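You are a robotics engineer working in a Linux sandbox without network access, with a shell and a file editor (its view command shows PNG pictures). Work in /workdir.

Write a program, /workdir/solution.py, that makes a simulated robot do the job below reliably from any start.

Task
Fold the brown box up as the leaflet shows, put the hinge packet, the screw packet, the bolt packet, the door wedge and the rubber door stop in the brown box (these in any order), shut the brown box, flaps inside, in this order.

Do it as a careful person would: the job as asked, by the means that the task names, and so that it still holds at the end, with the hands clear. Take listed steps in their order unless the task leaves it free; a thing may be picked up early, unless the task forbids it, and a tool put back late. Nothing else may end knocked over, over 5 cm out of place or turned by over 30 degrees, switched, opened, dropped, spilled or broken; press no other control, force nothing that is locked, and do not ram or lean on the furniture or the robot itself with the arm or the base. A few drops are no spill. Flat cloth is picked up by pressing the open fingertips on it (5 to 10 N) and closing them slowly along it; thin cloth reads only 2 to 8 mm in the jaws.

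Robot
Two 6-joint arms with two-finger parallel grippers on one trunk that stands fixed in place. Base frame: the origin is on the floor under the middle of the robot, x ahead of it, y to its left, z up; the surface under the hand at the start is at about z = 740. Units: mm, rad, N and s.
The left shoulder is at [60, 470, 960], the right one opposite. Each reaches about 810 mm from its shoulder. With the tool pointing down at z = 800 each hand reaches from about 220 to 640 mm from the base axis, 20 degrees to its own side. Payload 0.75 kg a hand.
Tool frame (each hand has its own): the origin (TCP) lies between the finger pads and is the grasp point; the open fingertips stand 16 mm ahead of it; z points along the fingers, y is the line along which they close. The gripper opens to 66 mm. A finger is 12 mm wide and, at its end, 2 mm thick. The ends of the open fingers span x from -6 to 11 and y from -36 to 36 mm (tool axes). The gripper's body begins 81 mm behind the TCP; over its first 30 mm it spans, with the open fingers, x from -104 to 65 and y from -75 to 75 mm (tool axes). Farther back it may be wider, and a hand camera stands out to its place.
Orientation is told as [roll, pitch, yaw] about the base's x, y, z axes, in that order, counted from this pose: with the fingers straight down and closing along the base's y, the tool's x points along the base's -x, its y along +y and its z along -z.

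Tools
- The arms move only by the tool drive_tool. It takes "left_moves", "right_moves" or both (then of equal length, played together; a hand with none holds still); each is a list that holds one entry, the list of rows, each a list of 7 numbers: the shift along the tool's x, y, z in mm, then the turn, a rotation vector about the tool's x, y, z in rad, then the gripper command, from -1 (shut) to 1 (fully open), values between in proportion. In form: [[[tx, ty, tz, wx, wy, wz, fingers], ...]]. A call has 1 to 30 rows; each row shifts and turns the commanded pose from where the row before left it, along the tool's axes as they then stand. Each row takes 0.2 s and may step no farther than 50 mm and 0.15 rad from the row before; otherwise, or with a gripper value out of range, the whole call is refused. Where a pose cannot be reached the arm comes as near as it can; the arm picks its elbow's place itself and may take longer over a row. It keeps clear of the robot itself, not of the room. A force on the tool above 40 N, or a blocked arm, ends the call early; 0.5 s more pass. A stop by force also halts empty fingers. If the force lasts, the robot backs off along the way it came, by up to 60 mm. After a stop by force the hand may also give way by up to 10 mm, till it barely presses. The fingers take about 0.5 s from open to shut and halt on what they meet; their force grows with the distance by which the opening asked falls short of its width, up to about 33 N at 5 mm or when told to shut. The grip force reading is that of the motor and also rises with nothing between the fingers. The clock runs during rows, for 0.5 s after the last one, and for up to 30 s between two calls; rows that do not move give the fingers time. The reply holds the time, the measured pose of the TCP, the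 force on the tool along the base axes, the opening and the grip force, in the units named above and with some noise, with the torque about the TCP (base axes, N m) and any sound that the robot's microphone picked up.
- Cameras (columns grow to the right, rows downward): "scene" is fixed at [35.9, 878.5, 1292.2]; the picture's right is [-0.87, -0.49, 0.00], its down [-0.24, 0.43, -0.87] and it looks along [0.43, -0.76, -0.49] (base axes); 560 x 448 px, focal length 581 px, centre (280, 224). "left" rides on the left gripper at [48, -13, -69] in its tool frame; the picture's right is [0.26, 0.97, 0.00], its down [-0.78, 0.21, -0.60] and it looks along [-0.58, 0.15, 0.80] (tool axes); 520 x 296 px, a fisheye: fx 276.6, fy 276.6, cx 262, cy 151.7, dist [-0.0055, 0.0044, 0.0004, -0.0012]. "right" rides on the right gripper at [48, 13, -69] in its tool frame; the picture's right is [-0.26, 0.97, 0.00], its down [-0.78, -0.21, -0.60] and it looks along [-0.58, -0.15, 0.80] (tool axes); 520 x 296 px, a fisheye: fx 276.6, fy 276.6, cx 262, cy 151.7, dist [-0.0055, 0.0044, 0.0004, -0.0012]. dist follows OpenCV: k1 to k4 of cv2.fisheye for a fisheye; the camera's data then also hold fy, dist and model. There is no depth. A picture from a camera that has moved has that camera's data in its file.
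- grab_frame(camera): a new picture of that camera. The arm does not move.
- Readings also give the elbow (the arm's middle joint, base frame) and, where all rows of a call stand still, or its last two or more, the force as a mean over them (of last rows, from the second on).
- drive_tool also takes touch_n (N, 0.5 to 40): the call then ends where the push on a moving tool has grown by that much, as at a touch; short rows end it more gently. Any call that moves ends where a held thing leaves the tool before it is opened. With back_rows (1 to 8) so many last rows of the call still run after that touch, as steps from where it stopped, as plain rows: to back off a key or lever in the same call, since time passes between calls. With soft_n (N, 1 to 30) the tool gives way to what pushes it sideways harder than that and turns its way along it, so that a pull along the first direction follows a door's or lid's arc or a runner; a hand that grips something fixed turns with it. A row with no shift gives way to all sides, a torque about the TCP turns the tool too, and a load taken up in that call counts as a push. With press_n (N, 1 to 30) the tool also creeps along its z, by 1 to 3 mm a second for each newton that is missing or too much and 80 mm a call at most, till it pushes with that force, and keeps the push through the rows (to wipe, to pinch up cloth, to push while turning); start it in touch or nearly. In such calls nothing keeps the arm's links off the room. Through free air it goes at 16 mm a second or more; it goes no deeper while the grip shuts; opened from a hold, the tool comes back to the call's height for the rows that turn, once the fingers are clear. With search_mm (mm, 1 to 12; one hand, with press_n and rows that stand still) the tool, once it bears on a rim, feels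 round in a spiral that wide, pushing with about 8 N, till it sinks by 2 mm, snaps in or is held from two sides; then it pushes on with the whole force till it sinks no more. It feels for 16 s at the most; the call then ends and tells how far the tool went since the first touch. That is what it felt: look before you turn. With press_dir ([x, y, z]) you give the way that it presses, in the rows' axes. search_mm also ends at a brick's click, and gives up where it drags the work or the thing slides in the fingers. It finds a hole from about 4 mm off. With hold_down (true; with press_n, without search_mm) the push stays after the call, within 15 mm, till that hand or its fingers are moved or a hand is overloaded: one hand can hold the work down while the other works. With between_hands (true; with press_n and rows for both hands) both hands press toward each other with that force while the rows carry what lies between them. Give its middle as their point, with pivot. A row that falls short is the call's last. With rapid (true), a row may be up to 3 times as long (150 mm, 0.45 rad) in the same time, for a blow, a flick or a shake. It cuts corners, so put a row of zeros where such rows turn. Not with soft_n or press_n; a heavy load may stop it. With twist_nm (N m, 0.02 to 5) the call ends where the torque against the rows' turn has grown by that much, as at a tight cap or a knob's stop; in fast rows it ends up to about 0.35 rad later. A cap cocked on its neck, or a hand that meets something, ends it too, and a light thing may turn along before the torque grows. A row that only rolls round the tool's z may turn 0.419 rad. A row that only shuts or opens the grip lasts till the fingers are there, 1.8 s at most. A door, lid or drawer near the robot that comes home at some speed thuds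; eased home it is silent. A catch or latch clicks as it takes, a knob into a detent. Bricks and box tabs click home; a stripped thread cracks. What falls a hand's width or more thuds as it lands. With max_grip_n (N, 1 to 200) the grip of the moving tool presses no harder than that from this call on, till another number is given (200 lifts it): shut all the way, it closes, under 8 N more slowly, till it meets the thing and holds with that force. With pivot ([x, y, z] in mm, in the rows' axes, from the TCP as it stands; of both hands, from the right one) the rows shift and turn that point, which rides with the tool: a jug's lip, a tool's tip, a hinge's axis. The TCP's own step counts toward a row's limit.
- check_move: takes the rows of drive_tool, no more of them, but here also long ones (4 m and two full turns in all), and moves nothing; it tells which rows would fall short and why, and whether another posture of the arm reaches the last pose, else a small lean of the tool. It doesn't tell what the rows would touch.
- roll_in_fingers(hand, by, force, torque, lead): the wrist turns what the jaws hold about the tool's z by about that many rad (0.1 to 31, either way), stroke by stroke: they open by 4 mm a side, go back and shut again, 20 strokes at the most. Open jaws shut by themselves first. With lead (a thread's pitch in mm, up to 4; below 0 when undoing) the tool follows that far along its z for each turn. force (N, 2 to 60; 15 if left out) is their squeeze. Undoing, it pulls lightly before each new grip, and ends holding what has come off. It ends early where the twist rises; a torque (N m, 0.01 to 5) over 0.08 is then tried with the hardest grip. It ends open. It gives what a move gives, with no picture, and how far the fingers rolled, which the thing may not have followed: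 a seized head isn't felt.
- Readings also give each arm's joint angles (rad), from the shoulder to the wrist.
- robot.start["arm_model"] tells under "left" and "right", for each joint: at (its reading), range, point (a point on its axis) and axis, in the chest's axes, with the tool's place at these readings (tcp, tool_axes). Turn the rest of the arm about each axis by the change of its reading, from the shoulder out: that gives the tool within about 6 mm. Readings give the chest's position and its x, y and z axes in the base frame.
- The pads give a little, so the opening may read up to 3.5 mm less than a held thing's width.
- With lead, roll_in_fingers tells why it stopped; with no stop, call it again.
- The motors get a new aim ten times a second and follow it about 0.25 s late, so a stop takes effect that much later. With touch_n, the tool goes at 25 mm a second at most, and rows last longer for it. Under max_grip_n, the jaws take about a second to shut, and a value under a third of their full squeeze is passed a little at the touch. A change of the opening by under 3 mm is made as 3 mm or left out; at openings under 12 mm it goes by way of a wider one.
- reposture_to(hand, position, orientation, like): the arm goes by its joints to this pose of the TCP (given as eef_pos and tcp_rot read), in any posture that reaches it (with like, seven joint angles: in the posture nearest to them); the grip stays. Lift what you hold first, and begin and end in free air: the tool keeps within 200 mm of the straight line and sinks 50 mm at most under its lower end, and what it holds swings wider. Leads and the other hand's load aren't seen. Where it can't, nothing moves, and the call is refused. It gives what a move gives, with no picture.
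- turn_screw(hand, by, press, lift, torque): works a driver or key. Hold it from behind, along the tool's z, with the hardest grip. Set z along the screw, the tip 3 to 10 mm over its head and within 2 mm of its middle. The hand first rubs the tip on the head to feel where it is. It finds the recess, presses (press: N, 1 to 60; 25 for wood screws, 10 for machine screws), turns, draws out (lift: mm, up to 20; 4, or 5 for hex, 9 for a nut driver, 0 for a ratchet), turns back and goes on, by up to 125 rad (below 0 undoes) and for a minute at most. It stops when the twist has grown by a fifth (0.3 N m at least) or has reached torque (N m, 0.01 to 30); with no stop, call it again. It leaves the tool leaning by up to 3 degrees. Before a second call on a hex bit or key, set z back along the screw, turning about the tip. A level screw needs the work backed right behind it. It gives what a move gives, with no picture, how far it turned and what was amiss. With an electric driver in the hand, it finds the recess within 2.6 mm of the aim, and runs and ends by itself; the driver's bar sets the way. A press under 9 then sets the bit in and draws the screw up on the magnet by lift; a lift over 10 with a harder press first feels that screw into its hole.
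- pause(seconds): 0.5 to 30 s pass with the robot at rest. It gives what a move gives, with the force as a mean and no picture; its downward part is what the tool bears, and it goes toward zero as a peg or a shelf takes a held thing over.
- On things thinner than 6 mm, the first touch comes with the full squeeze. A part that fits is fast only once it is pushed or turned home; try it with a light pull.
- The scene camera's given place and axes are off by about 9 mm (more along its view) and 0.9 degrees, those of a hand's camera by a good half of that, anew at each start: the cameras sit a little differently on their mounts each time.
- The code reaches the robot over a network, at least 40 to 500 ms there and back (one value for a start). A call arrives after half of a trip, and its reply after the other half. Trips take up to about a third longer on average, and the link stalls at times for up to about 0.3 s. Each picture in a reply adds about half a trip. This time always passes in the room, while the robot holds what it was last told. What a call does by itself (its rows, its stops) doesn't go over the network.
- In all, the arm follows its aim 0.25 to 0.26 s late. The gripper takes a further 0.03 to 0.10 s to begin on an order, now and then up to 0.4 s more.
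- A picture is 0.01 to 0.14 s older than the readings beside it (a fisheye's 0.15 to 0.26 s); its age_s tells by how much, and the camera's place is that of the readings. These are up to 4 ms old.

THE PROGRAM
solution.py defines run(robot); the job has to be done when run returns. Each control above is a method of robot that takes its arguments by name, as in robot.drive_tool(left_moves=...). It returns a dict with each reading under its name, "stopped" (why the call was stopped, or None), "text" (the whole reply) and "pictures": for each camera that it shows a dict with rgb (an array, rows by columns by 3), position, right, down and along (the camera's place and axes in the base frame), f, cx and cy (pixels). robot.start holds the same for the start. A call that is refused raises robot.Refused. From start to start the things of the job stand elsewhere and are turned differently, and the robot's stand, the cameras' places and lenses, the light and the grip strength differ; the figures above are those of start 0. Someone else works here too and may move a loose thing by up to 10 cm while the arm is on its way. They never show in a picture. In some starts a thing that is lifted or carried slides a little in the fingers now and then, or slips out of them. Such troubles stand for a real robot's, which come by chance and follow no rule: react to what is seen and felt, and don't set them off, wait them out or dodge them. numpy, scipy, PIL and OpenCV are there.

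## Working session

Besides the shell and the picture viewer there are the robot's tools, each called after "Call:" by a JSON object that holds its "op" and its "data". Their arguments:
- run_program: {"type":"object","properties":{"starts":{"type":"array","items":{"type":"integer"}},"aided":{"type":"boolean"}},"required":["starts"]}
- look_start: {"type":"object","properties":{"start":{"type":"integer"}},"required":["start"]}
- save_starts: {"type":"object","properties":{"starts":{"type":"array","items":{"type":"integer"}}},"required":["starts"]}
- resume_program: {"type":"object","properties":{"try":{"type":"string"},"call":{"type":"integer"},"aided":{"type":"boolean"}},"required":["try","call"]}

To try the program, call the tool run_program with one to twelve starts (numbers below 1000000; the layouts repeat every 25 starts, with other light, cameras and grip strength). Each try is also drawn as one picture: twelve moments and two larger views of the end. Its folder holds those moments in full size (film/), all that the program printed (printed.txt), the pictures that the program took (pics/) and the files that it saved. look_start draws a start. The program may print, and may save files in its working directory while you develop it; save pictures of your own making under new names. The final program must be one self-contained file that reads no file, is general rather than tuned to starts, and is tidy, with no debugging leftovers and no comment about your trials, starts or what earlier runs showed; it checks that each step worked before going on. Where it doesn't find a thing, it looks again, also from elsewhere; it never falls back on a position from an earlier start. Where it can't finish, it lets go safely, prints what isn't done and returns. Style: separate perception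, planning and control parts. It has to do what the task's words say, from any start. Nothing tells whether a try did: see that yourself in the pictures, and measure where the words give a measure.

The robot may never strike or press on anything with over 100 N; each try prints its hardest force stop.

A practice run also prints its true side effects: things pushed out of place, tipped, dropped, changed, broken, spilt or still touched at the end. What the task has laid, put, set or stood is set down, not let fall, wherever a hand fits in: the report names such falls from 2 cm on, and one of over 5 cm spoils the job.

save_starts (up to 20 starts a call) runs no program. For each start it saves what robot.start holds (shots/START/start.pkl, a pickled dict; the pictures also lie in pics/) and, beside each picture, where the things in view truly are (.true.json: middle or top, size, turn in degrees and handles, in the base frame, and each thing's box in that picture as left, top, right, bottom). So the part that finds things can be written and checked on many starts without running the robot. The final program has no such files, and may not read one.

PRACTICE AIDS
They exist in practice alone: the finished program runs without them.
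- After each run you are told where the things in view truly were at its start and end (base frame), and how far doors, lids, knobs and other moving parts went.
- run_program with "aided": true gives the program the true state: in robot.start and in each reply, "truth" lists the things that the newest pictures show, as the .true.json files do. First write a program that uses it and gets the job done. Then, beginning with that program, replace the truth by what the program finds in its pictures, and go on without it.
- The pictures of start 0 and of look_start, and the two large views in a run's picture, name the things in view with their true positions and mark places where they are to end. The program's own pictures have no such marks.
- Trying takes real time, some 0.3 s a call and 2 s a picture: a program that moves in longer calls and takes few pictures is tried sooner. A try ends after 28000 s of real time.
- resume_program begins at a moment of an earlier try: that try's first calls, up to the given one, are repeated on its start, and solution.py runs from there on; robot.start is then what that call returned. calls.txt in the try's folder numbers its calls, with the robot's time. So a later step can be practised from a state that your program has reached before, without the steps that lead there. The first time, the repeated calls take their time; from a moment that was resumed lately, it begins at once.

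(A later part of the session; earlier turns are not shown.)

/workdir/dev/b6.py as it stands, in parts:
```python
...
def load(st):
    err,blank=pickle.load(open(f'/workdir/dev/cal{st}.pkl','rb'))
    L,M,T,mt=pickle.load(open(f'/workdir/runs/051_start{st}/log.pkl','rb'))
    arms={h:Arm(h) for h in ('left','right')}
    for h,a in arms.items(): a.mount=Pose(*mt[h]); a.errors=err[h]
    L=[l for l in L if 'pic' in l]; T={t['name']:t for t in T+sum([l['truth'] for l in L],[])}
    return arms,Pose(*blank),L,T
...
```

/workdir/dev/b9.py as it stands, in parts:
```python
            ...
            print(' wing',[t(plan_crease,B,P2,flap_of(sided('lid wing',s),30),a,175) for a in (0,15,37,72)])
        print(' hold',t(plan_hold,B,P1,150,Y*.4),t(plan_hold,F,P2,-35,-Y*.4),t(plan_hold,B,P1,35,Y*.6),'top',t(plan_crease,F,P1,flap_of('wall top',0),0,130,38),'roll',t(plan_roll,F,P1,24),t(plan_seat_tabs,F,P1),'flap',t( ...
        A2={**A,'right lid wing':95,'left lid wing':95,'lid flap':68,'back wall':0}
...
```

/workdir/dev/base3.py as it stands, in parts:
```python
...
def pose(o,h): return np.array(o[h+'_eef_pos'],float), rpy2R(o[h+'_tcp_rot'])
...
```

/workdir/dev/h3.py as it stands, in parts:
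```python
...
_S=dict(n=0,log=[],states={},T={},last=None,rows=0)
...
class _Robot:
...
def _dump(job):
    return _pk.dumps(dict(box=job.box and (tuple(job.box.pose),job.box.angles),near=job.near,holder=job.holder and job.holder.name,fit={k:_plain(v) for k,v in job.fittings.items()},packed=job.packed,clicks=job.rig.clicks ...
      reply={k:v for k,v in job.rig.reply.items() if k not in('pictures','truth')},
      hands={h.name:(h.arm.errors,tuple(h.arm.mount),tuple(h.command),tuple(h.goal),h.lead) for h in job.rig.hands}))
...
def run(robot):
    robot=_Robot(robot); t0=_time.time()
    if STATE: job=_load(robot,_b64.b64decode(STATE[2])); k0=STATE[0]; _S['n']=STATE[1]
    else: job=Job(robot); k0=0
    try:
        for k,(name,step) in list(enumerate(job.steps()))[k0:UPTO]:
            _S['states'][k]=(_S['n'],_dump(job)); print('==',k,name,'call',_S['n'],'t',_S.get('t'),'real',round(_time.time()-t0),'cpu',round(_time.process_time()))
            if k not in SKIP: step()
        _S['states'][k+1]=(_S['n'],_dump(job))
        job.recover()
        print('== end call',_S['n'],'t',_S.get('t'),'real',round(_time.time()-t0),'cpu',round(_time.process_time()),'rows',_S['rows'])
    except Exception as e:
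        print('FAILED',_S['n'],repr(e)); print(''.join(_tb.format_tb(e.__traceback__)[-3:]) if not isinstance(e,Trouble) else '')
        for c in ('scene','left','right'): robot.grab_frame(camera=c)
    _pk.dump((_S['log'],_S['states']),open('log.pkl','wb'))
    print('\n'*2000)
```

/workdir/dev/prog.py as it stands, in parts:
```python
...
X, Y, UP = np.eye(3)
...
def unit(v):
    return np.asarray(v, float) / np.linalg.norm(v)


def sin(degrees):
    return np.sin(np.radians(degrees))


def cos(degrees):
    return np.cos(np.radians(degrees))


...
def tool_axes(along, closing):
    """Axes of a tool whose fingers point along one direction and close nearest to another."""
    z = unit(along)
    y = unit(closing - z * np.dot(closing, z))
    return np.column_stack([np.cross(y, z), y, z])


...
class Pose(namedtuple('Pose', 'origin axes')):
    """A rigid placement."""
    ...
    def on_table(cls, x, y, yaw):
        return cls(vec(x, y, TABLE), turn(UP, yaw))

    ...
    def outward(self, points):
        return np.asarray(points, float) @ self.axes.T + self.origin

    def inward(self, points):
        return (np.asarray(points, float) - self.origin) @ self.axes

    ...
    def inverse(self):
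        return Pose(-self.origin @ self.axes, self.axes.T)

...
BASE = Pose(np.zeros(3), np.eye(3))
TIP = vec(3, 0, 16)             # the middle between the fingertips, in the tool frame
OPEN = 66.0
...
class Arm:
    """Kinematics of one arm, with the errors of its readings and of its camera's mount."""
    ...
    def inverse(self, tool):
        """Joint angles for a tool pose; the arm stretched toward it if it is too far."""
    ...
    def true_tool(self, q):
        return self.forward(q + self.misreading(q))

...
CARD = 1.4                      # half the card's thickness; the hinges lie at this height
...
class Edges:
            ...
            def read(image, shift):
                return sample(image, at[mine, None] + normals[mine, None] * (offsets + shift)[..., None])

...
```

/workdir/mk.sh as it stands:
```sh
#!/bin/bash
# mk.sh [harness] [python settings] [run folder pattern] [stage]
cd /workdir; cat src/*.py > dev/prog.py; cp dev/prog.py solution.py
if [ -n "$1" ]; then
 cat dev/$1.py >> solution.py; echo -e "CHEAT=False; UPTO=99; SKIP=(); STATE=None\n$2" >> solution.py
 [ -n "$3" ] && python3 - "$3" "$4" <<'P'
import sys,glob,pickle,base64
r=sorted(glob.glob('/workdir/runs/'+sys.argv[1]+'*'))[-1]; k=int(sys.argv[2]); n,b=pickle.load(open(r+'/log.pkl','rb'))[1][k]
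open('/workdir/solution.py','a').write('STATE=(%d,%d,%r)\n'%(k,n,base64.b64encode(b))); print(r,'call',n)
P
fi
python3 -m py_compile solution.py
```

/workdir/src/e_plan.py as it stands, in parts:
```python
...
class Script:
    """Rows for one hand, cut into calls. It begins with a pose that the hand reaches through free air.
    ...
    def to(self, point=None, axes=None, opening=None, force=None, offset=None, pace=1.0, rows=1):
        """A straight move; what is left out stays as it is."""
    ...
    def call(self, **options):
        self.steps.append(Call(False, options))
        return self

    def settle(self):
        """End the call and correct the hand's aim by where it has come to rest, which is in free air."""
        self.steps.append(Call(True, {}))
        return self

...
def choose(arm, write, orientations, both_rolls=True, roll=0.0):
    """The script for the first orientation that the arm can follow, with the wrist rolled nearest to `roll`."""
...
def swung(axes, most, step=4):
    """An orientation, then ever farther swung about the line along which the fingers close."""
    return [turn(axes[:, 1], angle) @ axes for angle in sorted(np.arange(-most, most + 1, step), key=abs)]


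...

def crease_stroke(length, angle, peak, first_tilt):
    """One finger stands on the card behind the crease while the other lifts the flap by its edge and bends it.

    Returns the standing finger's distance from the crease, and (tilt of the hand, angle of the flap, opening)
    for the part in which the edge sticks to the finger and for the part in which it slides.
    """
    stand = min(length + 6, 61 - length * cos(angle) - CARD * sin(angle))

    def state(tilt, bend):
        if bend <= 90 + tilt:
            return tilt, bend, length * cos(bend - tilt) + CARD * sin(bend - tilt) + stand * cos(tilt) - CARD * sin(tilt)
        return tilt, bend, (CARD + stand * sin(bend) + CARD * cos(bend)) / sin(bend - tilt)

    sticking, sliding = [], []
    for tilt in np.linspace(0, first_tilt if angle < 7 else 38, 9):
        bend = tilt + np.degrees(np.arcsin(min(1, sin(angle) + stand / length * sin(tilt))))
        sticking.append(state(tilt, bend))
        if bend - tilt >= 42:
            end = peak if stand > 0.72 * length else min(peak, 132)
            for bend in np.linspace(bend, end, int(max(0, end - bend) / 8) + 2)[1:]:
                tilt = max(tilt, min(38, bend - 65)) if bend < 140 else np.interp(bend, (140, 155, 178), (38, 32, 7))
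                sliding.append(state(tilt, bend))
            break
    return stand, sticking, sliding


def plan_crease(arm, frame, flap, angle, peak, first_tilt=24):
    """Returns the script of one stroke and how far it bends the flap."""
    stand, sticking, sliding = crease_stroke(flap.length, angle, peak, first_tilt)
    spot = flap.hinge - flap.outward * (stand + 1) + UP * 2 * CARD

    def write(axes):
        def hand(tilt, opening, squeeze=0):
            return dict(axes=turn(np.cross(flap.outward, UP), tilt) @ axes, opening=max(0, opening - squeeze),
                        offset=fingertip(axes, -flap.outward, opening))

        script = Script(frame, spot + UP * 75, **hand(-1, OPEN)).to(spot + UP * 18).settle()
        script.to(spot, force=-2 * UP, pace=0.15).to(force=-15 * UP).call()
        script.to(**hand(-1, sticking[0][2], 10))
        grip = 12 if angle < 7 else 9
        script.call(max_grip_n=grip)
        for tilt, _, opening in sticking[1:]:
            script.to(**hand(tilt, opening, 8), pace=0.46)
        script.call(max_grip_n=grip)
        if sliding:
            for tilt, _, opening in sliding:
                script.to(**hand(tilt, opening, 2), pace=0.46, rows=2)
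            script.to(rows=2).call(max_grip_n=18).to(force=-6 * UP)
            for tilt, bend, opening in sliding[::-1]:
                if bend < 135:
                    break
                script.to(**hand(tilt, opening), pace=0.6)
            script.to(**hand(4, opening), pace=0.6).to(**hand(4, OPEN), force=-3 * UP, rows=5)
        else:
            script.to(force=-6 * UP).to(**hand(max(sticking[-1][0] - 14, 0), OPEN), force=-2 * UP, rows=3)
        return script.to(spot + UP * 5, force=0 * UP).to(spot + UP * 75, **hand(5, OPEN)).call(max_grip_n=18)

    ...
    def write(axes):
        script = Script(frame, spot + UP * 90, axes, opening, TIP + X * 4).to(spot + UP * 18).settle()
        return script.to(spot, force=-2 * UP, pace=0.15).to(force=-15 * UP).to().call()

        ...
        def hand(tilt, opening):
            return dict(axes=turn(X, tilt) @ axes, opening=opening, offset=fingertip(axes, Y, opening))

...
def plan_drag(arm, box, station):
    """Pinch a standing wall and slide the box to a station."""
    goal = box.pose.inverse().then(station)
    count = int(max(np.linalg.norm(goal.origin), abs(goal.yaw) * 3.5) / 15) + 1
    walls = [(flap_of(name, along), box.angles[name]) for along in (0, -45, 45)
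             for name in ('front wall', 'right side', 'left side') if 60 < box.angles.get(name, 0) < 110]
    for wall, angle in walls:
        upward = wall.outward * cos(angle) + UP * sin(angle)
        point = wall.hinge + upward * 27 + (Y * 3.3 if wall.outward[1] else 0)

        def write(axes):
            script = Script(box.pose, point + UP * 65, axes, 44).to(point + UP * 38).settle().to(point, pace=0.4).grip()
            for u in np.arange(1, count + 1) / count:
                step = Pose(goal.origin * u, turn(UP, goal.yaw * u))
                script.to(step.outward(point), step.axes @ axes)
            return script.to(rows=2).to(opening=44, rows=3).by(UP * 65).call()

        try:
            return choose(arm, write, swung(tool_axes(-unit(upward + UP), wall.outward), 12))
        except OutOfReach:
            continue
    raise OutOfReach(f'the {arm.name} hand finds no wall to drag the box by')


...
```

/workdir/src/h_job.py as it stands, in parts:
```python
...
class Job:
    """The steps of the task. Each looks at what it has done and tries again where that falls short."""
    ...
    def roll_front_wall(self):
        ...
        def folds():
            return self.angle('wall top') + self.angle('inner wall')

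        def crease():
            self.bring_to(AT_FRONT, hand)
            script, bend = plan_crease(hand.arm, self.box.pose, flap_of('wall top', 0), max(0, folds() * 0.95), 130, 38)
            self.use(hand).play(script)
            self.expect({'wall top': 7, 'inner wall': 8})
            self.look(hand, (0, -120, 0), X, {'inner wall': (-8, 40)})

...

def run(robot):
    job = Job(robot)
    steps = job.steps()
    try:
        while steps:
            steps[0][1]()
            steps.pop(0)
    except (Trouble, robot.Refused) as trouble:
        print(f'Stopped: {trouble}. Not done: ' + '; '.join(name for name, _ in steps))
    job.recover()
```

```bash
cd /workdir && cat > dev/lg.py <<'P'
# lg.py run a b [hands]: fingertips in the box frame for calls a..b
from dbg import *
np.set_printoptions(precision=1,suppress=True,linewidth=200)
r=sorted(glob.glob('/workdir/runs/'+sys.argv[1]+'*'))[-1]; L,S=pickle.load(open(r+'/log.pkl','rb'))
a,b=int(sys.argv[2]),int(sys.argv[3]); hs=sys.argv[4] if len(sys.argv)>4 else 'lr'
st=pickle.loads(S[max(S)][1]); arms={}
for h in ('left','right'): arms[h]=Arm(h); arms[h].errors=st['hands'][h][0]
box=None
for k in sorted(S):
    if S[k][0]<=a and pickle.loads(S[k][1])['box']: box=Pose(*pickle.loads(S[k][1])['box'][0])
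for k,n,d in L:
    if k=='l': box=Pose(*d['fit'][0])
    if a<=n<=b and k=='l': print(n,'look',box.origin,round(box.yaw),{x:round(v) for x,v in d['fit'][1].items() if x in d['doubts']})
    if a<=n<=b and k=='d':
        out=[]
        for h in arms:
            if h[0] not in hs: continue
            A=arms[h]; R=Rotation.from_euler('xyz',d[h+'_tcp_rot']).as_matrix()*[-1,1,-1]; T=A.true_tool(A.inverse(Pose(np.array(d[h+'_eef_pos']),R))); w=d[h+'_width']
            B=Pose.on_table(*box.origin[:2],box.yaw) if box and not hs.endswith('w') else BASE
            tips=[B.inward(T.outward(TIP+Y*s*w/2)) for s in (1,-1)]
            out.append('%s %s %s z%s F%s w%.1f g%.0f'%(h[0],*tips,np.degrees(np.arcsin((B.axes.T@T.axes[:,2])[:2])).round(),(np.array(d[h+'_contact_force'])@B.axes).round(),w,d[h+'_finger_force']))
        print(n,'%.0f'%d['t'],*out,*[d[x] for x in d if x in('heard',)],(d['stopped'] or '')[:60])
P
cd dev; python3 lg.py 053 86 143 l
```

```text
86 192 l [ 92.4 -37.3  22.5] [158.4 -37.2  21.1] z[-1. -0.] F[-0.  0.  3.] w66.0 g0 
87 194 l [ 95.1 -36.3   2.2] [160.9 -36.    1. ] z[-1. -0.] F[ 1. -2. 26.] w65.8 g0 
88 196 l [ 95.6 -36.5   2.5] [153.3 -36.3   1.7] z[-1.  0.] F[ 3. -6. 23.] w57.7 g11 
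89 198 l [ 95.3 -36.3   2.9] [141.4 -36.2  23.3] z[24.  0.] F[ 4. -7. 21.] w50.4 g0 
90 201 l [ 93.8 -36.3  76.7] [159.5 -36.5  82.8] z[ 5. -0.] F[-3.  4. -2.] w66.0 g0 
91 202 l [ 59.  -88.2 169.8] [125.  -88.3 169.9] z[ 0. -0.] F[-5.  6.  1.] w66.0 g0 
92 look [432.5  69.2 739.6] -177 {'right side': 9}
93 206 l [ 91.9 -33.8  19. ] [157.9 -33.5  17.5] z[-1.  0.] F[-0.  0.  2.] w66.0 g0 
94 208 l [ 94.7 -36.6   2.7] [160.7 -36.5   1.5] z[-1. -0.] F[-2.  1. 21.] w66.0 g0 
95 209 l [ 94.7 -36.9   2.8] [152.9 -36.9   1.9] z[-1. -0.] F[ 3. -5. 19.] w58.2 g7 
96 213 l [ 94.7 -36.7   3.1] [136.4 -37.   35.4] z[38. -0.] F[  5. -10.  22.] w52.7 g8 
97 215 l [ 97.5 -36.4   3.5] [134.8 -36.7  32.8] z[38. -0.] F[-0.  0.  3.] w47.4 g2 stopped in row 2 (left hand): the held thing left the tool; 
98 217 l [ 91.9 -30.7  86.3] [157.5 -30.9  91.2] z[4. 1.] F[-4.  6. -2.] w65.8 g0 
99 218 l [ 57.3 -85.  183.4] [123.1 -85.3 182.5] z[-1.  1.] F[-4.  6.  0.] w65.8 g0 
100 look [440.7  67.6 740.2] -178 {'right side': 24}
101 222 l [ 88.  -30.9  30.6] [153.7 -30.8  28.3] z[-2.  1.] F[0. 1. 2.] w65.8 g0 
102 223 l [ 90.2 -33.5  20.9] [156.  -33.6  19.3] z[-1.  0.] F[ 0. -0.  1.] w65.8 g0 
103 225 l [ 92.1 -37.8   2.4] [157.3 -37.6   1.2] z[-1. -0.] F[ 1. -0. 24.] w65.3 g0 
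104 226 l [ 92.  -37.8   2.6] [149.3 -37.6   1.6] z[-1. -0.] F[ 1. -2. 19.] w57.3 g7 
105 230 l [ 91.4 -37.8   3.4] [128.1 -37.7  31.9] z[38. -0.] F[ 7. -9. 21.] w46.5 g8 
106 233 l [ 87.4 -36.7  75. ] [152.9 -36.6  80.4] z[5. 0.] F[-5.  6. -2.] w65.8 g0 
107 234 l [ 63.4 -90.1 171.7] [129.2 -89.9 171.3] z[-0. -0.] F[-3.  6. -1.] w65.8 g0 
108 look [454.4  62.9 740.8] -179 {'right side': 41}
109 238 l [ 80.1 -39.7  21.7] [145.9 -39.4  20.1] z[-1. -0.] F[-1.  1.  2.] w65.8 g0 
110 239 l [ 84.7 -36.8  19.2] [150.5 -36.4  18.2] z[-1. -0.] F[ 1. -3.  2.] w65.8 g0 
111 241 l [ 85.1 -35.8   2.6] [151.1 -35.5   1.7] z[-1. -0.] F[ 0. -2. 18.] w66.0 g0 
112 242 l [ 85.2 -35.6   2.8] [140.6 -35.4   2.1] z[-1. -0.] F[ 1. -4. 19.] w55.4 g7 
113 244 l [ 85.3 -35.7   2.8] [138.1 -35.6   7.6] z[ 5. -0.] F[ 4. -8. 20.] w53.1 g5 
114 250 l [ 86.9 -33.6   3.1] [ 98.8 -33.6  12.6] z[39. -1.] F[ 8. -8. 20.] w15.2 g0 
115 255 l [ 83.4 -28.1  79. ] [149.2 -28.7  84.4] z[5. 0.] F[ 1.  1. -3.] w66.0 g0 
116 256 l [ 58.  -86.9 174.5] [124.  -87.3 174.6] z[0. 0.] F[-5.  6. -0.] w66.0 g0 
117 look [457.9  62.6 740.3] -178 {'right side': 68}
118 260 l [97.6  3.6 67.2] [140.7   3.3  58.6] z[-11.  -0.] F[-0.  0.  1.] w43.9 g0 
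119 263 l [114.9   0.1  25. ] [116.9   0.1  24.6] z[-12.  -0.] F[ 0. -2.  5.] w2.1 g28 
120 266 l [158.9   0.7  94.6] [201.9  -1.   85.9] z[-11.   0.] F[-0.  0. -4.] w43.9 g0 
121 268 l [ 52.6 -79.5 175.2] [118.6 -82.1 175.2] z[-0.  0.] F[ 0. -0. -3.] w66.0 g0 
122 look [390.   55.9 740.6] -180 {}
123 272 l [-158.4  -30.3   20.8] [-92.4 -30.5  21.7] z[1. 8.] F[0. 0. 1.] w66.0 g0 
124 275 l [-158.5  -30.7    1.5] [-92.5 -30.7   3.1] z[1. 8.] F[-4.  3. 20.] w66.0 g0 
125 276 l [-155.6  -30.7    2.2] [-92.8 -30.8   3.3] z[1. 8.] F[-6.  4. 13.] w62.8 g10 
126 278 l [-142.2  -32.    24.2] [-95.8 -31.6   4.1] z[-23.   8.] F[-7.  6.  8.] w50.6 g0 
127 281 l [-160.8  -27.9   88.3] [-95.6 -27.9  81.9] z[-6.  9.] F[ 1.  1. -3.] w65.5 g0 
128 283 l [-73.7 -90.7 175.5] [ -8.2 -90.4 175. ] z[-0.  0.] F[-7.  5. -0.] w65.5 g0 
129 look [387.9  55.1 739.2] -180 {'left side': 1}
130 286 l [-159.   -30.9   18.8] [-93.5 -30.9  20. ] z[1. 8.] F[-1.  1.  2.] w65.5 g0 
131 288 l [-159.   -30.6    1.3] [-93.  -30.7   2.8] z[1. 8.] F[-2.  2. 21.] w66.0 g1 
132 290 l [-156.6  -30.5    1.6] [-93.4 -30.7   3.2] z[1. 8.] F[-4.  2. 14.] w63.2 g11 
133 292 l [-142.5  -30.7   24.3] [-96.1 -30.6   4.1] z[-23.   8.] F[-4.  4. 11.] w50.6 g0 
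134 295 l [-160.5  -24.1   84.2] [-94.8 -24.1  77.7] z[-6.  8.] F[-1.  1. -4.] w66.0 g0 
135 296 l [-73.6 -85.9 174.3] [ -7.6 -85.6 174.2] z[-0.  0.] F[-6.  5. -0.] w66.0 g0 
136 look [388.   52.5 738.7] -180 {'left side': 5}
137 300 l [-161.1  -29.5   18.5] [-95.1 -29.1  19.7] z[1. 8.] F[1. 0. 1.] w66.0 g0 
138 302 l [-160.1  -30.3    1.6] [-94.1 -30.5   2.9] z[1. 8.] F[-3.  3. 20.] w66.0 g0 
139 304 l [-156.3  -30.1    2. ] [-94.2 -30.4   3.1] z[1. 8.] F[-7.  4. 13.] w62.1 g10 
140 306 l [-143.5  -32.9   23.8] [-97.9 -32.7   3.9] z[-23.   8.] F[-5.  6.  9.] w49.7 g0 
141 309 l [-162.9  -28.8   88.4] [-97.2 -29.2  81.7] z[-6.  8.] F[ 0. -0. -2.] w66.0 g0 
142 310 l [-72.4 -87.4 172.9] [ -6.4 -87.4 172.7] z[-0. -0.] F[-8.  6. -1.] w66.0 g0 
143 look [383.   49.7 739. ] -179 {'left side': 6}
```

```bash
cd /workdir && python3 - <<'P'
p='src/e_plan.py'; s=open(p).read()
s=s.replace("stand = min(length + 6, 61 - length * cos(angle) - CARD * sin(angle))","stand = min(length + 6, OPEN - 1 - length * cos(angle) - CARD * sin(angle))")
old=s[s.index("        script = Script(frame, spot + UP * 75, **hand(-1, OPEN))"):s.index("        script.call(max_grip_n=grip)\n        for tilt, _, opening in sticking[1:]")]
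new='''        # The outer finger slides over the table and nudges the flap's edge, which then lies true in the jaws.
        beside, level = spot + flap.outward * 8 + UP * 1.4, -2.2 if angle < 7 else 0
        script = Script(frame, beside + UP * 75, **hand(-3.6, OPEN)).to(beside + UP * 16).settle()
        script.to(beside, force=-3 * UP, pace=0.15).to(spot + UP * 1.4, pace=0.1)
        script.to(spot, **hand(level, OPEN), force=-17 * UP).call()
        script.to(**hand(level, sticking[0][2], 10))
        grip = 12 if angle < 7 else 9
'''
s=s.replace(old,new)
s=s.replace("def plan_crease(arm, frame, flap, angle, peak, first_tilt=24):","def plan_crease(arm, frame, flap, angle, peak):")
s=s.replace("crease_stroke(flap.length, angle, peak, first_tilt)","crease_stroke(flap.length, angle, peak)")
s=s.replace("def crease_stroke(length, angle, peak, first_tilt):","def crease_stroke(length, angle, peak):")
s=s.replace("np.linspace(0, first_tilt if angle < 7 else 38, 9)","np.linspace(0, 28 if angle < 7 and length < 45 else 38, 9)")
s=s.replace("return choose(arm, write, swung(tool_axes(-unit(upward + UP), wall.outward), 12))",
"return choose(arm, write, [axes for along in (upward + UP, UP, UP - wall.outward * 0.15)\n                                       for axes in swung(tool_axes(-along, wall.outward), 12)])")
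s=s.replace("if 60 < box.angles.get(name, 0) < 110]","if 55 < box.angles.get(name, 0) < 110]")
open(p,'w').write(s)
p='src/h_job.py'; s=open(p).read()
s=s.replace("max(0, folds() * 0.95), 130, 38)","max(0, folds() * 0.95), 130)")
open(p,'w').write(s)
p='dev/h3.py'; s=open(p).read()
s=s.replace("def run(robot):\n    robot=_Robot(robot); t0=_time.time()","""_look=Job.look
def _look2(job,*a,**k):
    _look(job,*a,**k); _S['states'][1000+_S['n']]=(_S['n'],_dump(job),_S['k'])
Job.look=_look2
def run(robot):
    robot=_Robot(robot); t0=_time.time(); print('start',_time.strftime('%H:%M:%S'))""")
s=s.replace("_S['states'][k]=(_S['n'],_dump(job)); print","_S['k']=k; _S['states'][k]=(_S['n'],_dump(job),k); print")
s=s.replace("_S['states'][k+1]=(_S['n'],_dump(job))","_S['states'][k+1]=(_S['n'],_dump(job),k+1)")
open(p,'w').write(s)
p='mk.sh'; s=open(p).read()
s=s.replace("k=int(sys.argv[2]); n,b=pickle.load(open(r+'/log.pkl','rb'))[1][k]","k=int(sys.argv[2]); n,b,*x=pickle.load(open(r+'/log.pkl','rb'))[1][k if k<20 else 1000+k]; k=x[0] if x else k")
open(p,'w').write(s)
P
cat > pr.sh <<'P'
#!/bin/bash
# pr.sh N : printed output of the last N runs
for r in $(ls -d /workdir/runs/* | tail -${1:-1}); do echo "#### $r"; grep -v '^$' $r/printed.txt | sed 's/stopped in row/row/; s/; the commanded pose.*//; s/ None$//; s/\.\([] ]\)/\1/g; s/\[ */[/g; s/  */ /g' | cut -c1-${2:-170}; done
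P
chmod +x pr.sh; ./mk.sh h3 "CHEAT=True; UPTO=5"; cd dev; sed -i 's/0,130,38)/0,130)/' b9.py; OMP_NUM_THREADS=1 python3 b9.py | cut -c1-200 | head -22
```

```text
near 1 0
 side ['4°q6[-53,-23]n40', '4°q6[-53,-23]n40', '4°q6[-53,-24]n62'] 0°q6[-38,-32]n40 ears 0°q6[-20,142]n51 0°q6[-17,147]n51
 wing ['4°q6[-68,-38]n32', '4°q6[-71,-38]n40', '4°q6[-71,-40]n82', '4°q6[-71,-42]n78']
 side ['16°q6[-62,14]n40', '36°q6[-26,99]n40', '13°q6[-58,20]n62'] 0°q6[-49,-44]n40 ears 0°q6[-56,118]n51 0°q6[-52,121]n51
 wing ['4°q6[-66,-17]n32', '4°q6[-66,31]n40', '4°q6[-66,40]n82', '4°q6[-66,41]n78']
 hold 22°q6[107,116]n13 22°q6[122,128]n13 31°q6[110,120]n13 top 4°q6[32,57]n40 roll 38°q6[-47,46]n83 0°q6[-45,-45]n19 flap 4°q6[18,58]n62
 drag 1°q6[-27,-23]n23 1°q6[-26,-22]n23 lid 45°q6[46,68]n14 24°q6[-92,-23]n42 45°q6[-47,34]n41 35°q6[89,93]n15 1.5
near 1 10
 side ['4°q6[-53,-25]n40', '4°q6[-53,-25]n40', '4°q6[-53,-26]n62'] 0°q6[-39,-33]n40 ears 0°q6[-21,141]n51 0°q6[-18,146]n51
 wing ['4°q6[-68,-40]n32', '4°q6[-71,-40]n40', '4°q6[-71,-41]n82', '4°q6[-71,-43]n78']
 side ['36°q6[-21,100]n40', '36°q6[-22,100]n40', '16°q6[-62,26]n62'] 4°q6[-51,-47]n40 ears 0°q6[-57,117]n51 3°q6[-54,122]n51
 wing ['4°q6[-67,-20]n32', '4°q6[-67,28]n40', '4°q6[-67,37]n82', '4°q6[-66,39]n78']
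 hold 22°q6[107,116]n13 22°q6[122,127]n13 31°q6[111,119]n13 top 4°q6[31,56]n40 roll 38°q6[-45,45]n83 0°q6[-46,-46]n19 flap 4°q6[17,57]n62
 drag 1°q6[-29,-24]n23 1°q6[-27,-23]n23 lid 45°q6[48,69]n14 24°q6[-91,-24]n42 45°q6[-45,34]n41 35°q6[89,94]n15 1.8
near 1 -10
 side ['NO', 'NO', '4°q6[-53,-23]n62'] 0°q6[-37,-30]n40 ears 0°q6[-19,143]n51 0°q6[-16,148]n51
 wing ['4°q6[-68,-37]n32', '4°q6[-71,-37]n40', '4°q6[-71,-38]n82', '4°q6[-71,-40]n78']
 side ['13°q6[-58,11]n40', '13°q6[-58,12]n40', '9°q6[-55,16]n62'] 0°q6[-48,-43]n40 ears 0°q6[-56,119]n51 0°q6[-52,122]n51
 wing ['4°q6[-66,-14]n32', '4°q6[-66,34]n40', '4°q6[-66,42]n82', '4°q6[-65,44]n78']
 hold 22°q6[107,116]n13 22°q6[122,128]n13 31°q6[110,120]n13 top 4°q6[33,58]n40 roll 38°q6[-49,46]n83 0°q6[-44,-44]n19 flap 4°q6[18,59]n62
 drag 1°q6[-26,-22]n23 1°q6[-25,-21]n23 lid 45°q6[44,67]n14 24°q6[-92,-22]n42 45°q6[-48,34]n41 35°q6[89,93]n15 1.7
near -1 0
```

Call:
{"op": "run_program", "data": {"starts": [12,5,7,16], "aided": true}}

```text
start 12: the program ran to its end; ended at 328 s after 153 calls; force stops 0; side effects: none; picture: runs/054_start12/film.png
truly, at the start (base frame, mm): brown box middle [431.0, 67.0, 741.0], turned -178.0 degrees; hinge packet middle [657.0, 339.0, 749.0], turned -101.0 degrees; brown box inside top [431.0, 65.0, 743.0], turned -178.0 degrees; screw packet middle [329.0, 320.0, 750.0], turned 136.0 degrees; bolt packet middle [414.0, 432.0, 749.0], turned 146.0 degrees; door wedge middle [525.0, -393.0, 750.0], turned -71.0 degrees; rubber door stop middle [370.0, -334.0, 750.0], turned -156.0 degrees; brown box right back ear middle [305.0, -43.0, 741.0], turned to 0.0 degrees (shut 90.0, open 0.0); brown box right lid wing middle [319.0, -147.0, 741.0], turned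 to 0.0 degrees (shut 90.0, open 0.0); brown box back wall middle [436.0, -38.0, 741.0], turned to -0.0 degrees (shut 90.0, open 0.0); brown box wall top middle [426.0, 200.0, 741.0], turned to -0.0 degrees (shut 90.0, open 0.0); brown box front wall middle [427.0, 173.0, 741.0], turned to -0.0 degrees (shut 90.0, open 0.0); brown box inner wall middle [425.0, 227.0, 741.0], turned to -0.0 degrees (shut 90.0, open 0.0); brown box lid middle [439.0, -139.0, 741.0], turned to 0.0 degrees (shut 90.0, open 0.0); brown box right front ear middle [297.0, 169.0, 741.0], turned to -0.0 degrees (shut 90.0, open 0.0); brown box right side middle [301.0, 62.0, 741.0], turned to 0.0 degrees (shut 90.0, open 0.0)
truly, at the end (base frame, mm): brown box middle [479.0, 45.0, 742.0], turned -176.0 degrees; hinge packet middle [657.0, 339.0, 749.0], turned -101.0 degrees; brown box inside top [479.0, 43.0, 743.0], turned -176.0 degrees; screw packet middle [302.0, 338.0, 750.0], turned 90.0 degrees; door wedge middle [518.0, -425.0, 750.0], turned 0.0 degrees; rubber door stop middle [358.0, -425.0, 750.0], turned 152.0 degrees; brown box right front ear middle [341.0, 143.0, 742.0], turned to 0.3 degrees (shut 90.0, open 0.0); brown box right side middle [348.0, 36.0, 742.0], turned to 1.3 degrees (shut 90.0, open 0.0); brown box front wall middle [471.0, 150.0, 742.0], turned to 0.3 degrees (shut 90.0, open 0.0); brown box wall top middle [469.0, 178.0, 742.0], turned to -0.0 degrees (shut 90.0, open 0.0); brown box inner wall middle [468.0, 204.0, 742.0], turned to -0.0 degrees (shut 90.0, open 0.0); brown box right back ear middle [356.0, -69.0, 742.0], turned to 0.0 degrees (shut 90.0, open 0.0); brown box back wall middle [486.0, -61.0, 742.0], turned to -0.0 degrees (shut 90.0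, open 0.0); brown box left front ear middle [601.0, 161.0, 742.0], turned to 0.1 degrees (shut 90.0, open 0.0); brown box left side middle [609.0, 54.0, 742.0], turned to 0.1 degrees (shut 90.0, open 0.0); brown box lid flap middle [500.0, -257.0, 741.0], turned to -0.0 degrees (shut 90.0, open 0.0)
truly, parts that move: brown box right back ear turns from 90 (shut) to 0 (open) degrees: 0 at the start, 0 to 0.1 on the way, 0 at the end; brown box right lid wing turns from 90 (shut) to 0 (open) degrees: 0 at the start, 0 to 0.3 on the way, 0.3 at the end; brown box back wall turns from 90 (shut) to 0 (open) degrees: -0 at the start, -0 to 0.1 on the way, -0 at the end; brown box wall top turns from 90 (shut) to 0 (open) degrees: -0 at the start, -0 to -0 on the way, -0 at the end; brown box front wall turns from 90 (shut) to 0 (open) degrees: -0 at the start, -0 to 0.3 on the way, 0.3 at the end; brown box inner wall turns from 90 (shut) to 0 (open) degrees: -0 at the start, -0 to -0 on the way, -0 at the end; brown box lid turns from 90 (shut) to 0 (open) degrees: 0 at the start, 0 to 0 on the way, 0 at the end; brown box right front ear turns from 90 (shut) to 0 (open) degrees: -0 at the start, -0 to 0.3 on the way, 0.3 at the end
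 437,69,-177 d[ 1. -4.] -1 s0.98/182 *rs 3/0
100 l 443,67,-177 d[ 0. -5.] -1 s0.98/181 *rs 3/0
108 l 450,62,-177 d[ 0. -3.] -1 s0.98/185 *rs 3/0
115 l 454,59,-177 d[ 1. -3.] -1 s0.98/174 *rs 3/0
122 l 459,56,-177 d[ 1. -3.] -1 s0.98/184 *rs 4/1
129 l 465,55,-177 d[-0. -4.] -0 s0.96/179 *rs 5/1
136 l 470,52,-176 d[ 0. -4.] -1 s0.97/178 *rs 5/1
143 l 474,50,-175 d[ 1. -4.] -1 s0.96/179 *rs 4/1
150 l 479,49,-175 d[ 0. -4.] -1 s0.95/181 *rs 4/1
FAILED 150 Trouble('raising a side did not succeed')

start 5: the program ran to its end; ended at 507 s after 208 calls; force stops 0; side effects: none; picture: runs/054_start5/film.png
truly, at the start (base frame, mm): brown box middle [449.0, -17.0, 741.0], turned 7.0 degrees; hinge packet middle [346.0, 353.0, 749.0], turned 73.0 degrees; brown box inside top [449.0, -15.0, 743.0], turned 7.0 degrees; screw packet middle [462.0, 401.0, 750.0], turned -91.0 degrees; bolt packet middle [706.0, 257.0, 749.0], turned -14.0 degrees; door wedge middle [566.0, -321.0, 750.0], turned 132.0 degrees; rubber door stop middle [365.0, -448.0, 750.0], turned -143.0 degrees; brown box left front ear middle [332.0, -140.0, 741.0], turned to -0.0 degrees (shut 90.0, open 0.0); brown box left lid wing middle [304.0, 176.0, 741.0], turned to 0.0 degrees (shut 90.0, open 0.0); brown box left side middle [319.0, -33.0, 741.0], turned to 0.0 degrees (shut 90.0, open 0.0); brown box left back ear middle [307.0, 72.0, 741.0], turned to 0.0 degrees (shut 90.0, open 0.0); brown box lid middle [424.0, 188.0, 741.0], turned to 0.0 degrees (shut 90.0, open 0.0); brown box front wall middle [462.0, -122.0, 741.0], turned to -0.0 degrees (shut 90.0, open 0.0); brown box wall top middle [465.0, -149.0, 741.0], turned to -0.0 degrees (shut 90.0, open 0.0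); brown box back wall middle [436.0, 88.0, 741.0], turned to -0.0 degrees (shut 90.0, open 0.0); brown box lid flap middle [412.0, 283.0, 741.0], turned to 0.0 degrees (shut 90.0, open 0.0)
truly, at the end (base frame, mm): brown box middle [395.0, -63.0, 741.0], turned 0.0 degrees; hinge packet middle [345.0, 434.0, 749.0], turned 90.0 degrees; brown box inside top [395.0, -62.0, 743.0], turned 0.0 degrees; screw packet middle [462.0, 401.0, 750.0], turned -91.0 degrees; bolt packet middle [706.0, 257.0, 749.0], turned -14.0 degrees; door wedge middle [566.0, -321.0, 750.0], turned 132.0 degrees; rubber door stop middle [365.0, -448.0, 750.0], turned -143.0 degrees; brown box front wall middle [395.0, -169.0, 742.0], turned to 0.1 degrees (shut 90.0, open 0.0); brown box wall top middle [395.0, -197.0, 742.0], turned to -0.0 degrees (shut 90.0, open 0.0); brown box inner wall middle [395.0, -223.0, 742.0], turned to 0.0 degrees (shut 90.0, open 0.0); brown box right front ear middle [526.0, -171.0, 742.0], turned to 0.2 degrees (shut 90.0, open 0.0); brown box right side middle [526.0, -63.0, 742.0], turned to 0.3 degrees (shut 90.0, open 0.0); brown box left front ear middle [279.0, -171.0, 763.0], turned to 0.0 degrees (shut 90.0, open 0.0); brown box left side middle [279.0, -63.0, 763.0], turned to 65.5 degrees (shut 90.0, open 0.0); brown box back wall middle [395.0, 42.0, 741.0], turned to 0.0 degrees (shut 90.0, open 0.0); brown box right back ear middle [526.0, 42.0, 742.0], turned to 0.3 degrees (shut 90.0, open 0.0)
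truly, parts that move: brown box left front ear turns from 90 (shut) to 0 (open) degrees: -0 at the start, -0 to -0 on the way, 0 at the end; brown box left lid wing turns from 90 (shut) to 0 (open) degrees: 0 at the start, 0 to 0.2 on the way, 0.2 at the end; brown box left side turns from 90 (shut) to 0 (open) degrees: 0 at the start, 0 to 123.3 on the way, 65.5 at the end; brown box left back ear turns from 90 (shut) to 0 (open) degrees: 0 at the start, 0 to 0 on the way, 0 at the end; brown box lid turns from 90 (shut) to 0 (open) degrees: 0 at the start, -0.1 to 0.1 on the way, -0 at the end; brown box front wall turns from 90 (shut) to 0 (open) degrees: -0 at the start, -0 to 0.8 on the way, 0.1 at the end; brown box wall top turns from 90 (shut) to 0 (open) degrees: -0 at the start, -0 to -0 on the way, -0 at the end; brown box back wall turns from 90 (shut) to 0 (open) degrees: -0 at the start, -0.1 to 0.2 on the way, 0 at the end
[ 3. -7.] -1 s0.95/146 
150 r 384,-58,0 d[ 4. -6.] -0 s0.98/131 *rs 2/0
156 r 393,-61,0 d[ 4. -6.] -0 s0.95/148 
163 r 392,-61,-0 d[ 4. -6.] 0 s0.98/134 *rs 3/0
170 r 389,-60,-1 d[ 4. -6.] -0 s0.98/136 *rs 2/0
177 r 383,-58,-1 d[ 4. -6.] 0 s0.98/133 *rs 2/0
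182 r 390,-59,1 d[ 3. -6.] -1 s0.95/146 
192 r 380,-61,-1 d[ 5. -4.] -0 s0.98/136 *rs 6/2
198 r 393,-57,0 d[ 3. -7.] -0 s0.95/152 
205 r 393,-57,0 d[ 2. -6.] -0 s0.98/132 *rs 3/0
FAILED 205 Trouble('raising the right side did not succeed')

start 7: the program ran to its end; ended at 403 s after 173 calls; force stops 0; side effects: none; picture: runs/054_start7/film.png
truly, at the start (base frame, mm): brown box middle [365.0, 61.0, 741.0], turned 172.0 degrees; hinge packet middle [319.0, 301.0, 749.0], turned 156.0 degrees; brown box inside top [364.0, 60.0, 743.0], turned 172.0 degrees; screw packet middle [467.0, 426.0, 750.0], turned -70.0 degrees; bolt packet middle [558.0, 371.0, 749.0], turned 24.0 degrees; door wedge middle [357.0, -349.0, 750.0], turned -62.0 degrees; rubber door stop middle [243.0, -314.0, 750.0], turned 87.0 degrees; brown box lid middle [337.0, -143.0, 741.0], turned to 0.0 degrees (shut 90.0, open 0.0); brown box inner wall middle [386.0, 220.0, 741.0], turned to -0.0 degrees (shut 90.0, open 0.0); brown box back wall middle [350.0, -43.0, 741.0], turned to -0.0 degrees (shut 90.0, open 0.0); brown box wall top middle [382.0, 193.0, 741.0], turned to -0.0 degrees (shut 90.0, open 0.0); brown box front wall middle [379.0, 166.0, 741.0], turned to -0.0 degrees (shut 90.0, open 0.0); brown box left front ear middle [508.0, 150.0, 741.0], turned to -0.0 degrees (shut 90.0, open 0.0); brown box right lid wing middle [217.0, -130.0, 741.0], turned to 0.0 degrees (shut 90.0, open 0.0); brown box left lid wing middle [456.0, -162.0, 741.0], turned to 0.0 degrees (shut 90.0, open 0.0); brown box lid flap middle [324.0, -238.0, 741.0], turned to 0.0 degrees (shut 90.0, open 0.0)
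truly, at the end (base frame, mm): brown box middle [304.0, 57.0, 741.0], turned 180.0 degrees; hinge packet middle [303.0, 363.0, 749.0], turned 90.0 degrees; brown box inside top [304.0, 55.0, 743.0], turned 180.0 degrees; screw packet middle [467.0, 426.0, 750.0], turned -70.0 degrees; bolt packet middle [558.0, 371.0, 749.0], turned 24.0 degrees; door wedge middle [427.0, -418.0, 750.0], turned 1.0 degrees; rubber door stop middle [307.0, -420.0, 750.0], turned 118.0 degrees; brown box left front ear middle [432.0, 164.0, 753.0], turned to 0.0 degrees (shut 90.0, open 0.0); brown box front wall middle [304.0, 163.0, 742.0], turned to 0.1 degrees (shut 90.0, open 0.0); brown box wall top middle [304.0, 190.0, 742.0], turned to -0.0 degrees (shut 90.0, open 0.0); brown box left side middle [432.0, 56.0, 753.0], turned to 27.3 degrees (shut 90.0, open 0.0); brown box inner wall middle [304.0, 217.0, 742.0], turned to -0.0 degrees (shut 90.0, open 0.0); brown box right front ear middle [174.0, 165.0, 742.0], turned to 0.1 degrees (shut 90.0, open 0.0); brown box left back ear middle [432.0, -49.0, 753.0], turned to 0.0 degrees (shut 90.0, open 0.0); brown box back wall middle [304.0, -49.0, 741.0], turned to 0.0 degrees (shut 90.0, open 0.0); brown box right side middle [173.0, 57.0, 742.0], turned to 0.2 degrees (shut 90.0, open 0.0)
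truly, parts that move: brown box lid turns from 90 (shut) to 0 (open) degrees: 0 at the start, 0 to 0 on the way, 0 at the end; brown box inner wall turns from 90 (shut) to 0 (open) degrees: -0 at the start, -0 to -0 on the way, -0 at the end; brown box back wall turns from 90 (shut) to 0 (open) degrees: -0 at the start, -0 to 0.1 on the way, 0 at the end; brown box wall top turns from 90 (shut) to 0 (open) degrees: -0 at the start, -0 to -0 on the way, -0 at the end; brown box front wall turns from 90 (shut) to 0 (open) degrees: -0 at the start, -0 to 0.1 on the way, 0.1 at the end; brown box left front ear turns from 90 (shut) to 0 (open) degrees: -0 at the start, -0 to -0 on the way, 0 at the end; brown box right lid wing turns from 90 (shut) to 0 (open) degrees: 0 at the start, 0 to 0 on the way, 0 at the end; brown box left lid wing turns from 90 (shut) to 0 (open) degrees: 0 at the start, 0 to 0.1 on the way, 0.1 at the end
 s0.97/129 *ls 7/6
142 l 334,58,176 d[6. 3.] 0 s0.96/126 *ls 7/6
152 l 327,59,177 d[6. 3.] -0 s0.97/135 *ls 12/9
   ! 157 stopped in row 16 (left hand): the held thing left the tool; the commanded pose is now the measured one None
   ! 158 stopped in row 1 (left hand): the held thing left the tool; the commanded pose is now the measured one None
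162 l 313,57,179 d[6. 3.] -0 s0.98/148 *ls 23/20
170 l 300,53,179 d[4. 4.] 1 s0.91/133 *ls 39/27
FAILED 170 Trouble('raising a side did not succeed')

start 16: the program ran to its end; ended at 489 s after 219 calls; force stops 0; side effects: none; picture: runs/054_start16/film.png
truly, at the start (base frame, mm): brown box middle [429.0, 27.0, 741.0], turned 180.0 degrees; hinge packet middle [352.0, 379.0, 749.0], turned 75.0 degrees; brown box inside top [429.0, 26.0, 743.0], turned 180.0 degrees; screw packet middle [729.0, 370.0, 750.0], turned -111.0 degrees; bolt packet middle [575.0, 288.0, 749.0], turned 180.0 degrees; door wedge middle [576.0, -402.0, 750.0], turned -148.0 degrees; rubber door stop middle [443.0, -401.0, 750.0], turned 143.0 degrees; brown box right back ear middle [298.0, -77.0, 741.0], turned to 0.0 degrees (shut 90.0, open 0.0); brown box back wall middle [428.0, -79.0, 741.0], turned to -0.0 degrees (shut 90.0, open 0.0); brown box right lid wing middle [307.0, -181.0, 741.0], turned to 0.0 degrees (shut 90.0, open 0.0); brown box right side middle [298.0, 28.0, 741.0], turned to 0.0 degrees (shut 90.0, open 0.0); brown box lid middle [427.0, -179.0, 741.0], turned to 0.0 degrees (shut 90.0, open 0.0); brown box inner wall middle [430.0, 187.0, 741.0], turned to -0.0 degrees (shut 90.0, open 0.0); brown box right front ear middle [299.0, 136.0, 741.0], turned to -0.0 degrees (shut 90.0, open 0.0); brown box wall top middle [430.0, 160.0, 741.0], turned to -0.0 degrees (shut 90.0, open 0.0); brown box front wall middle [430.0, 133.0, 741.0], turned to -0.0 degrees (shut 90.0, open 0.0)
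truly, at the end (base frame, mm): brown box middle [375.0, 58.0, 741.0], turned -179.0 degrees; hinge packet middle [352.0, 379.0, 749.0], turned 75.0 degrees; brown box inside top [375.0, 57.0, 743.0], turned -179.0 degrees; screw packet middle [729.0, 370.0, 750.0], turned -111.0 degrees; bolt packet middle [575.0, 288.0, 749.0], turned 180.0 degrees; door wedge middle [576.0, -402.0, 750.0], turned -148.0 degrees; rubber door stop middle [443.0, -401.0, 750.0], turned 143.0 degrees; brown box left front ear middle [502.0, 167.0, 753.0], turned to 0.6 degrees (shut 90.0, open 0.0); brown box front wall middle [374.0, 164.0, 742.0], turned to 0.1 degrees (shut 90.0, open 0.0); brown box wall top middle [374.0, 192.0, 742.0], turned to -0.0 degrees (shut 90.0, open 0.0); brown box left side middle [503.0, 60.0, 753.0], turned to 27.6 degrees (shut 90.0, open 0.0); brown box inner wall middle [373.0, 218.0, 742.0], turned to -0.0 degrees (shut 90.0, open 0.0); brown box right front ear middle [256.0, 164.0, 762.0], turned to 0.1 degrees (shut 90.0, open 0.0); brown box right side middle [257.0, 57.0, 763.0], turned to 60.7 degrees (shut 90.0, open 0.0); brown box left back ear middle [504.0, -45.0, 753.0], turned to 0.3 degrees (shut 90.0, open 0.0); brown box back wall middle [377.0, -47.0, 741.0], turned to 0.0 degrees (shut 90.0, open 0.0)
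truly, parts that move: brown box right back ear turns from 90 (shut) to 0 (open) degrees: 0 at the start, 0 to 0 on the way, 0 at the end; brown box back wall turns from 90 (shut) to 0 (open) degrees: -0 at the start, -0.1 to 0.1 on the way, 0 at the end; brown box right lid wing turns from 90 (shut) to 0 (open) degrees: 0 at the start, 0 to 0.3 on the way, 0.3 at the end; brown box right side turns from 90 (shut) to 0 (open) degrees: 0 at the start, 0 to 115.1 on the way, 60.7 at the end; brown box lid turns from 90 (shut) to 0 (open) degrees: 0 at the start, 0 to 0.1 on the way, 0 at the end; brown box inner wall turns from 90 (shut) to 0 (open) degrees: -0 at the start, -0 to -0 on the way, -0 at the end; brown box right front ear turns from 90 (shut) to 0 (open) degrees: -0 at the start, -0 to 0.1 on the way, 0.1 at the end; brown box wall top turns from 90 (shut) to 0 (open) degrees: -0 at the start, -0.1 to -0 on the way, -0 at the end
92,57,179 d[-5.  1.] -0 s0.95/138 
176 l 382,57,-179 d[-5. -0.] 0 s0.98/134 *ls 6/4
182 l 398,56,179 d[-5.  1.] -0 s0.95/142 
192 l 390,57,-180 d[-6.  1.] -0 s0.98/135 *ls 6/4
   ! 198 stopped in row 16 (left hand): the held thing left the tool; the commanded pose is now the measured one None
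202 l 381,56,-178 d[-5.  1.] -0 s0.98/151 *ls 22/19
208 l 394,58,179 d[-5.  1.] 0 s0.94/136 
216 l 381,57,-179 d[-6.  1.] 0 s0.98/146 *ls 28/28
FAILED 216 Trouble('raising the left side did not succeed')
```

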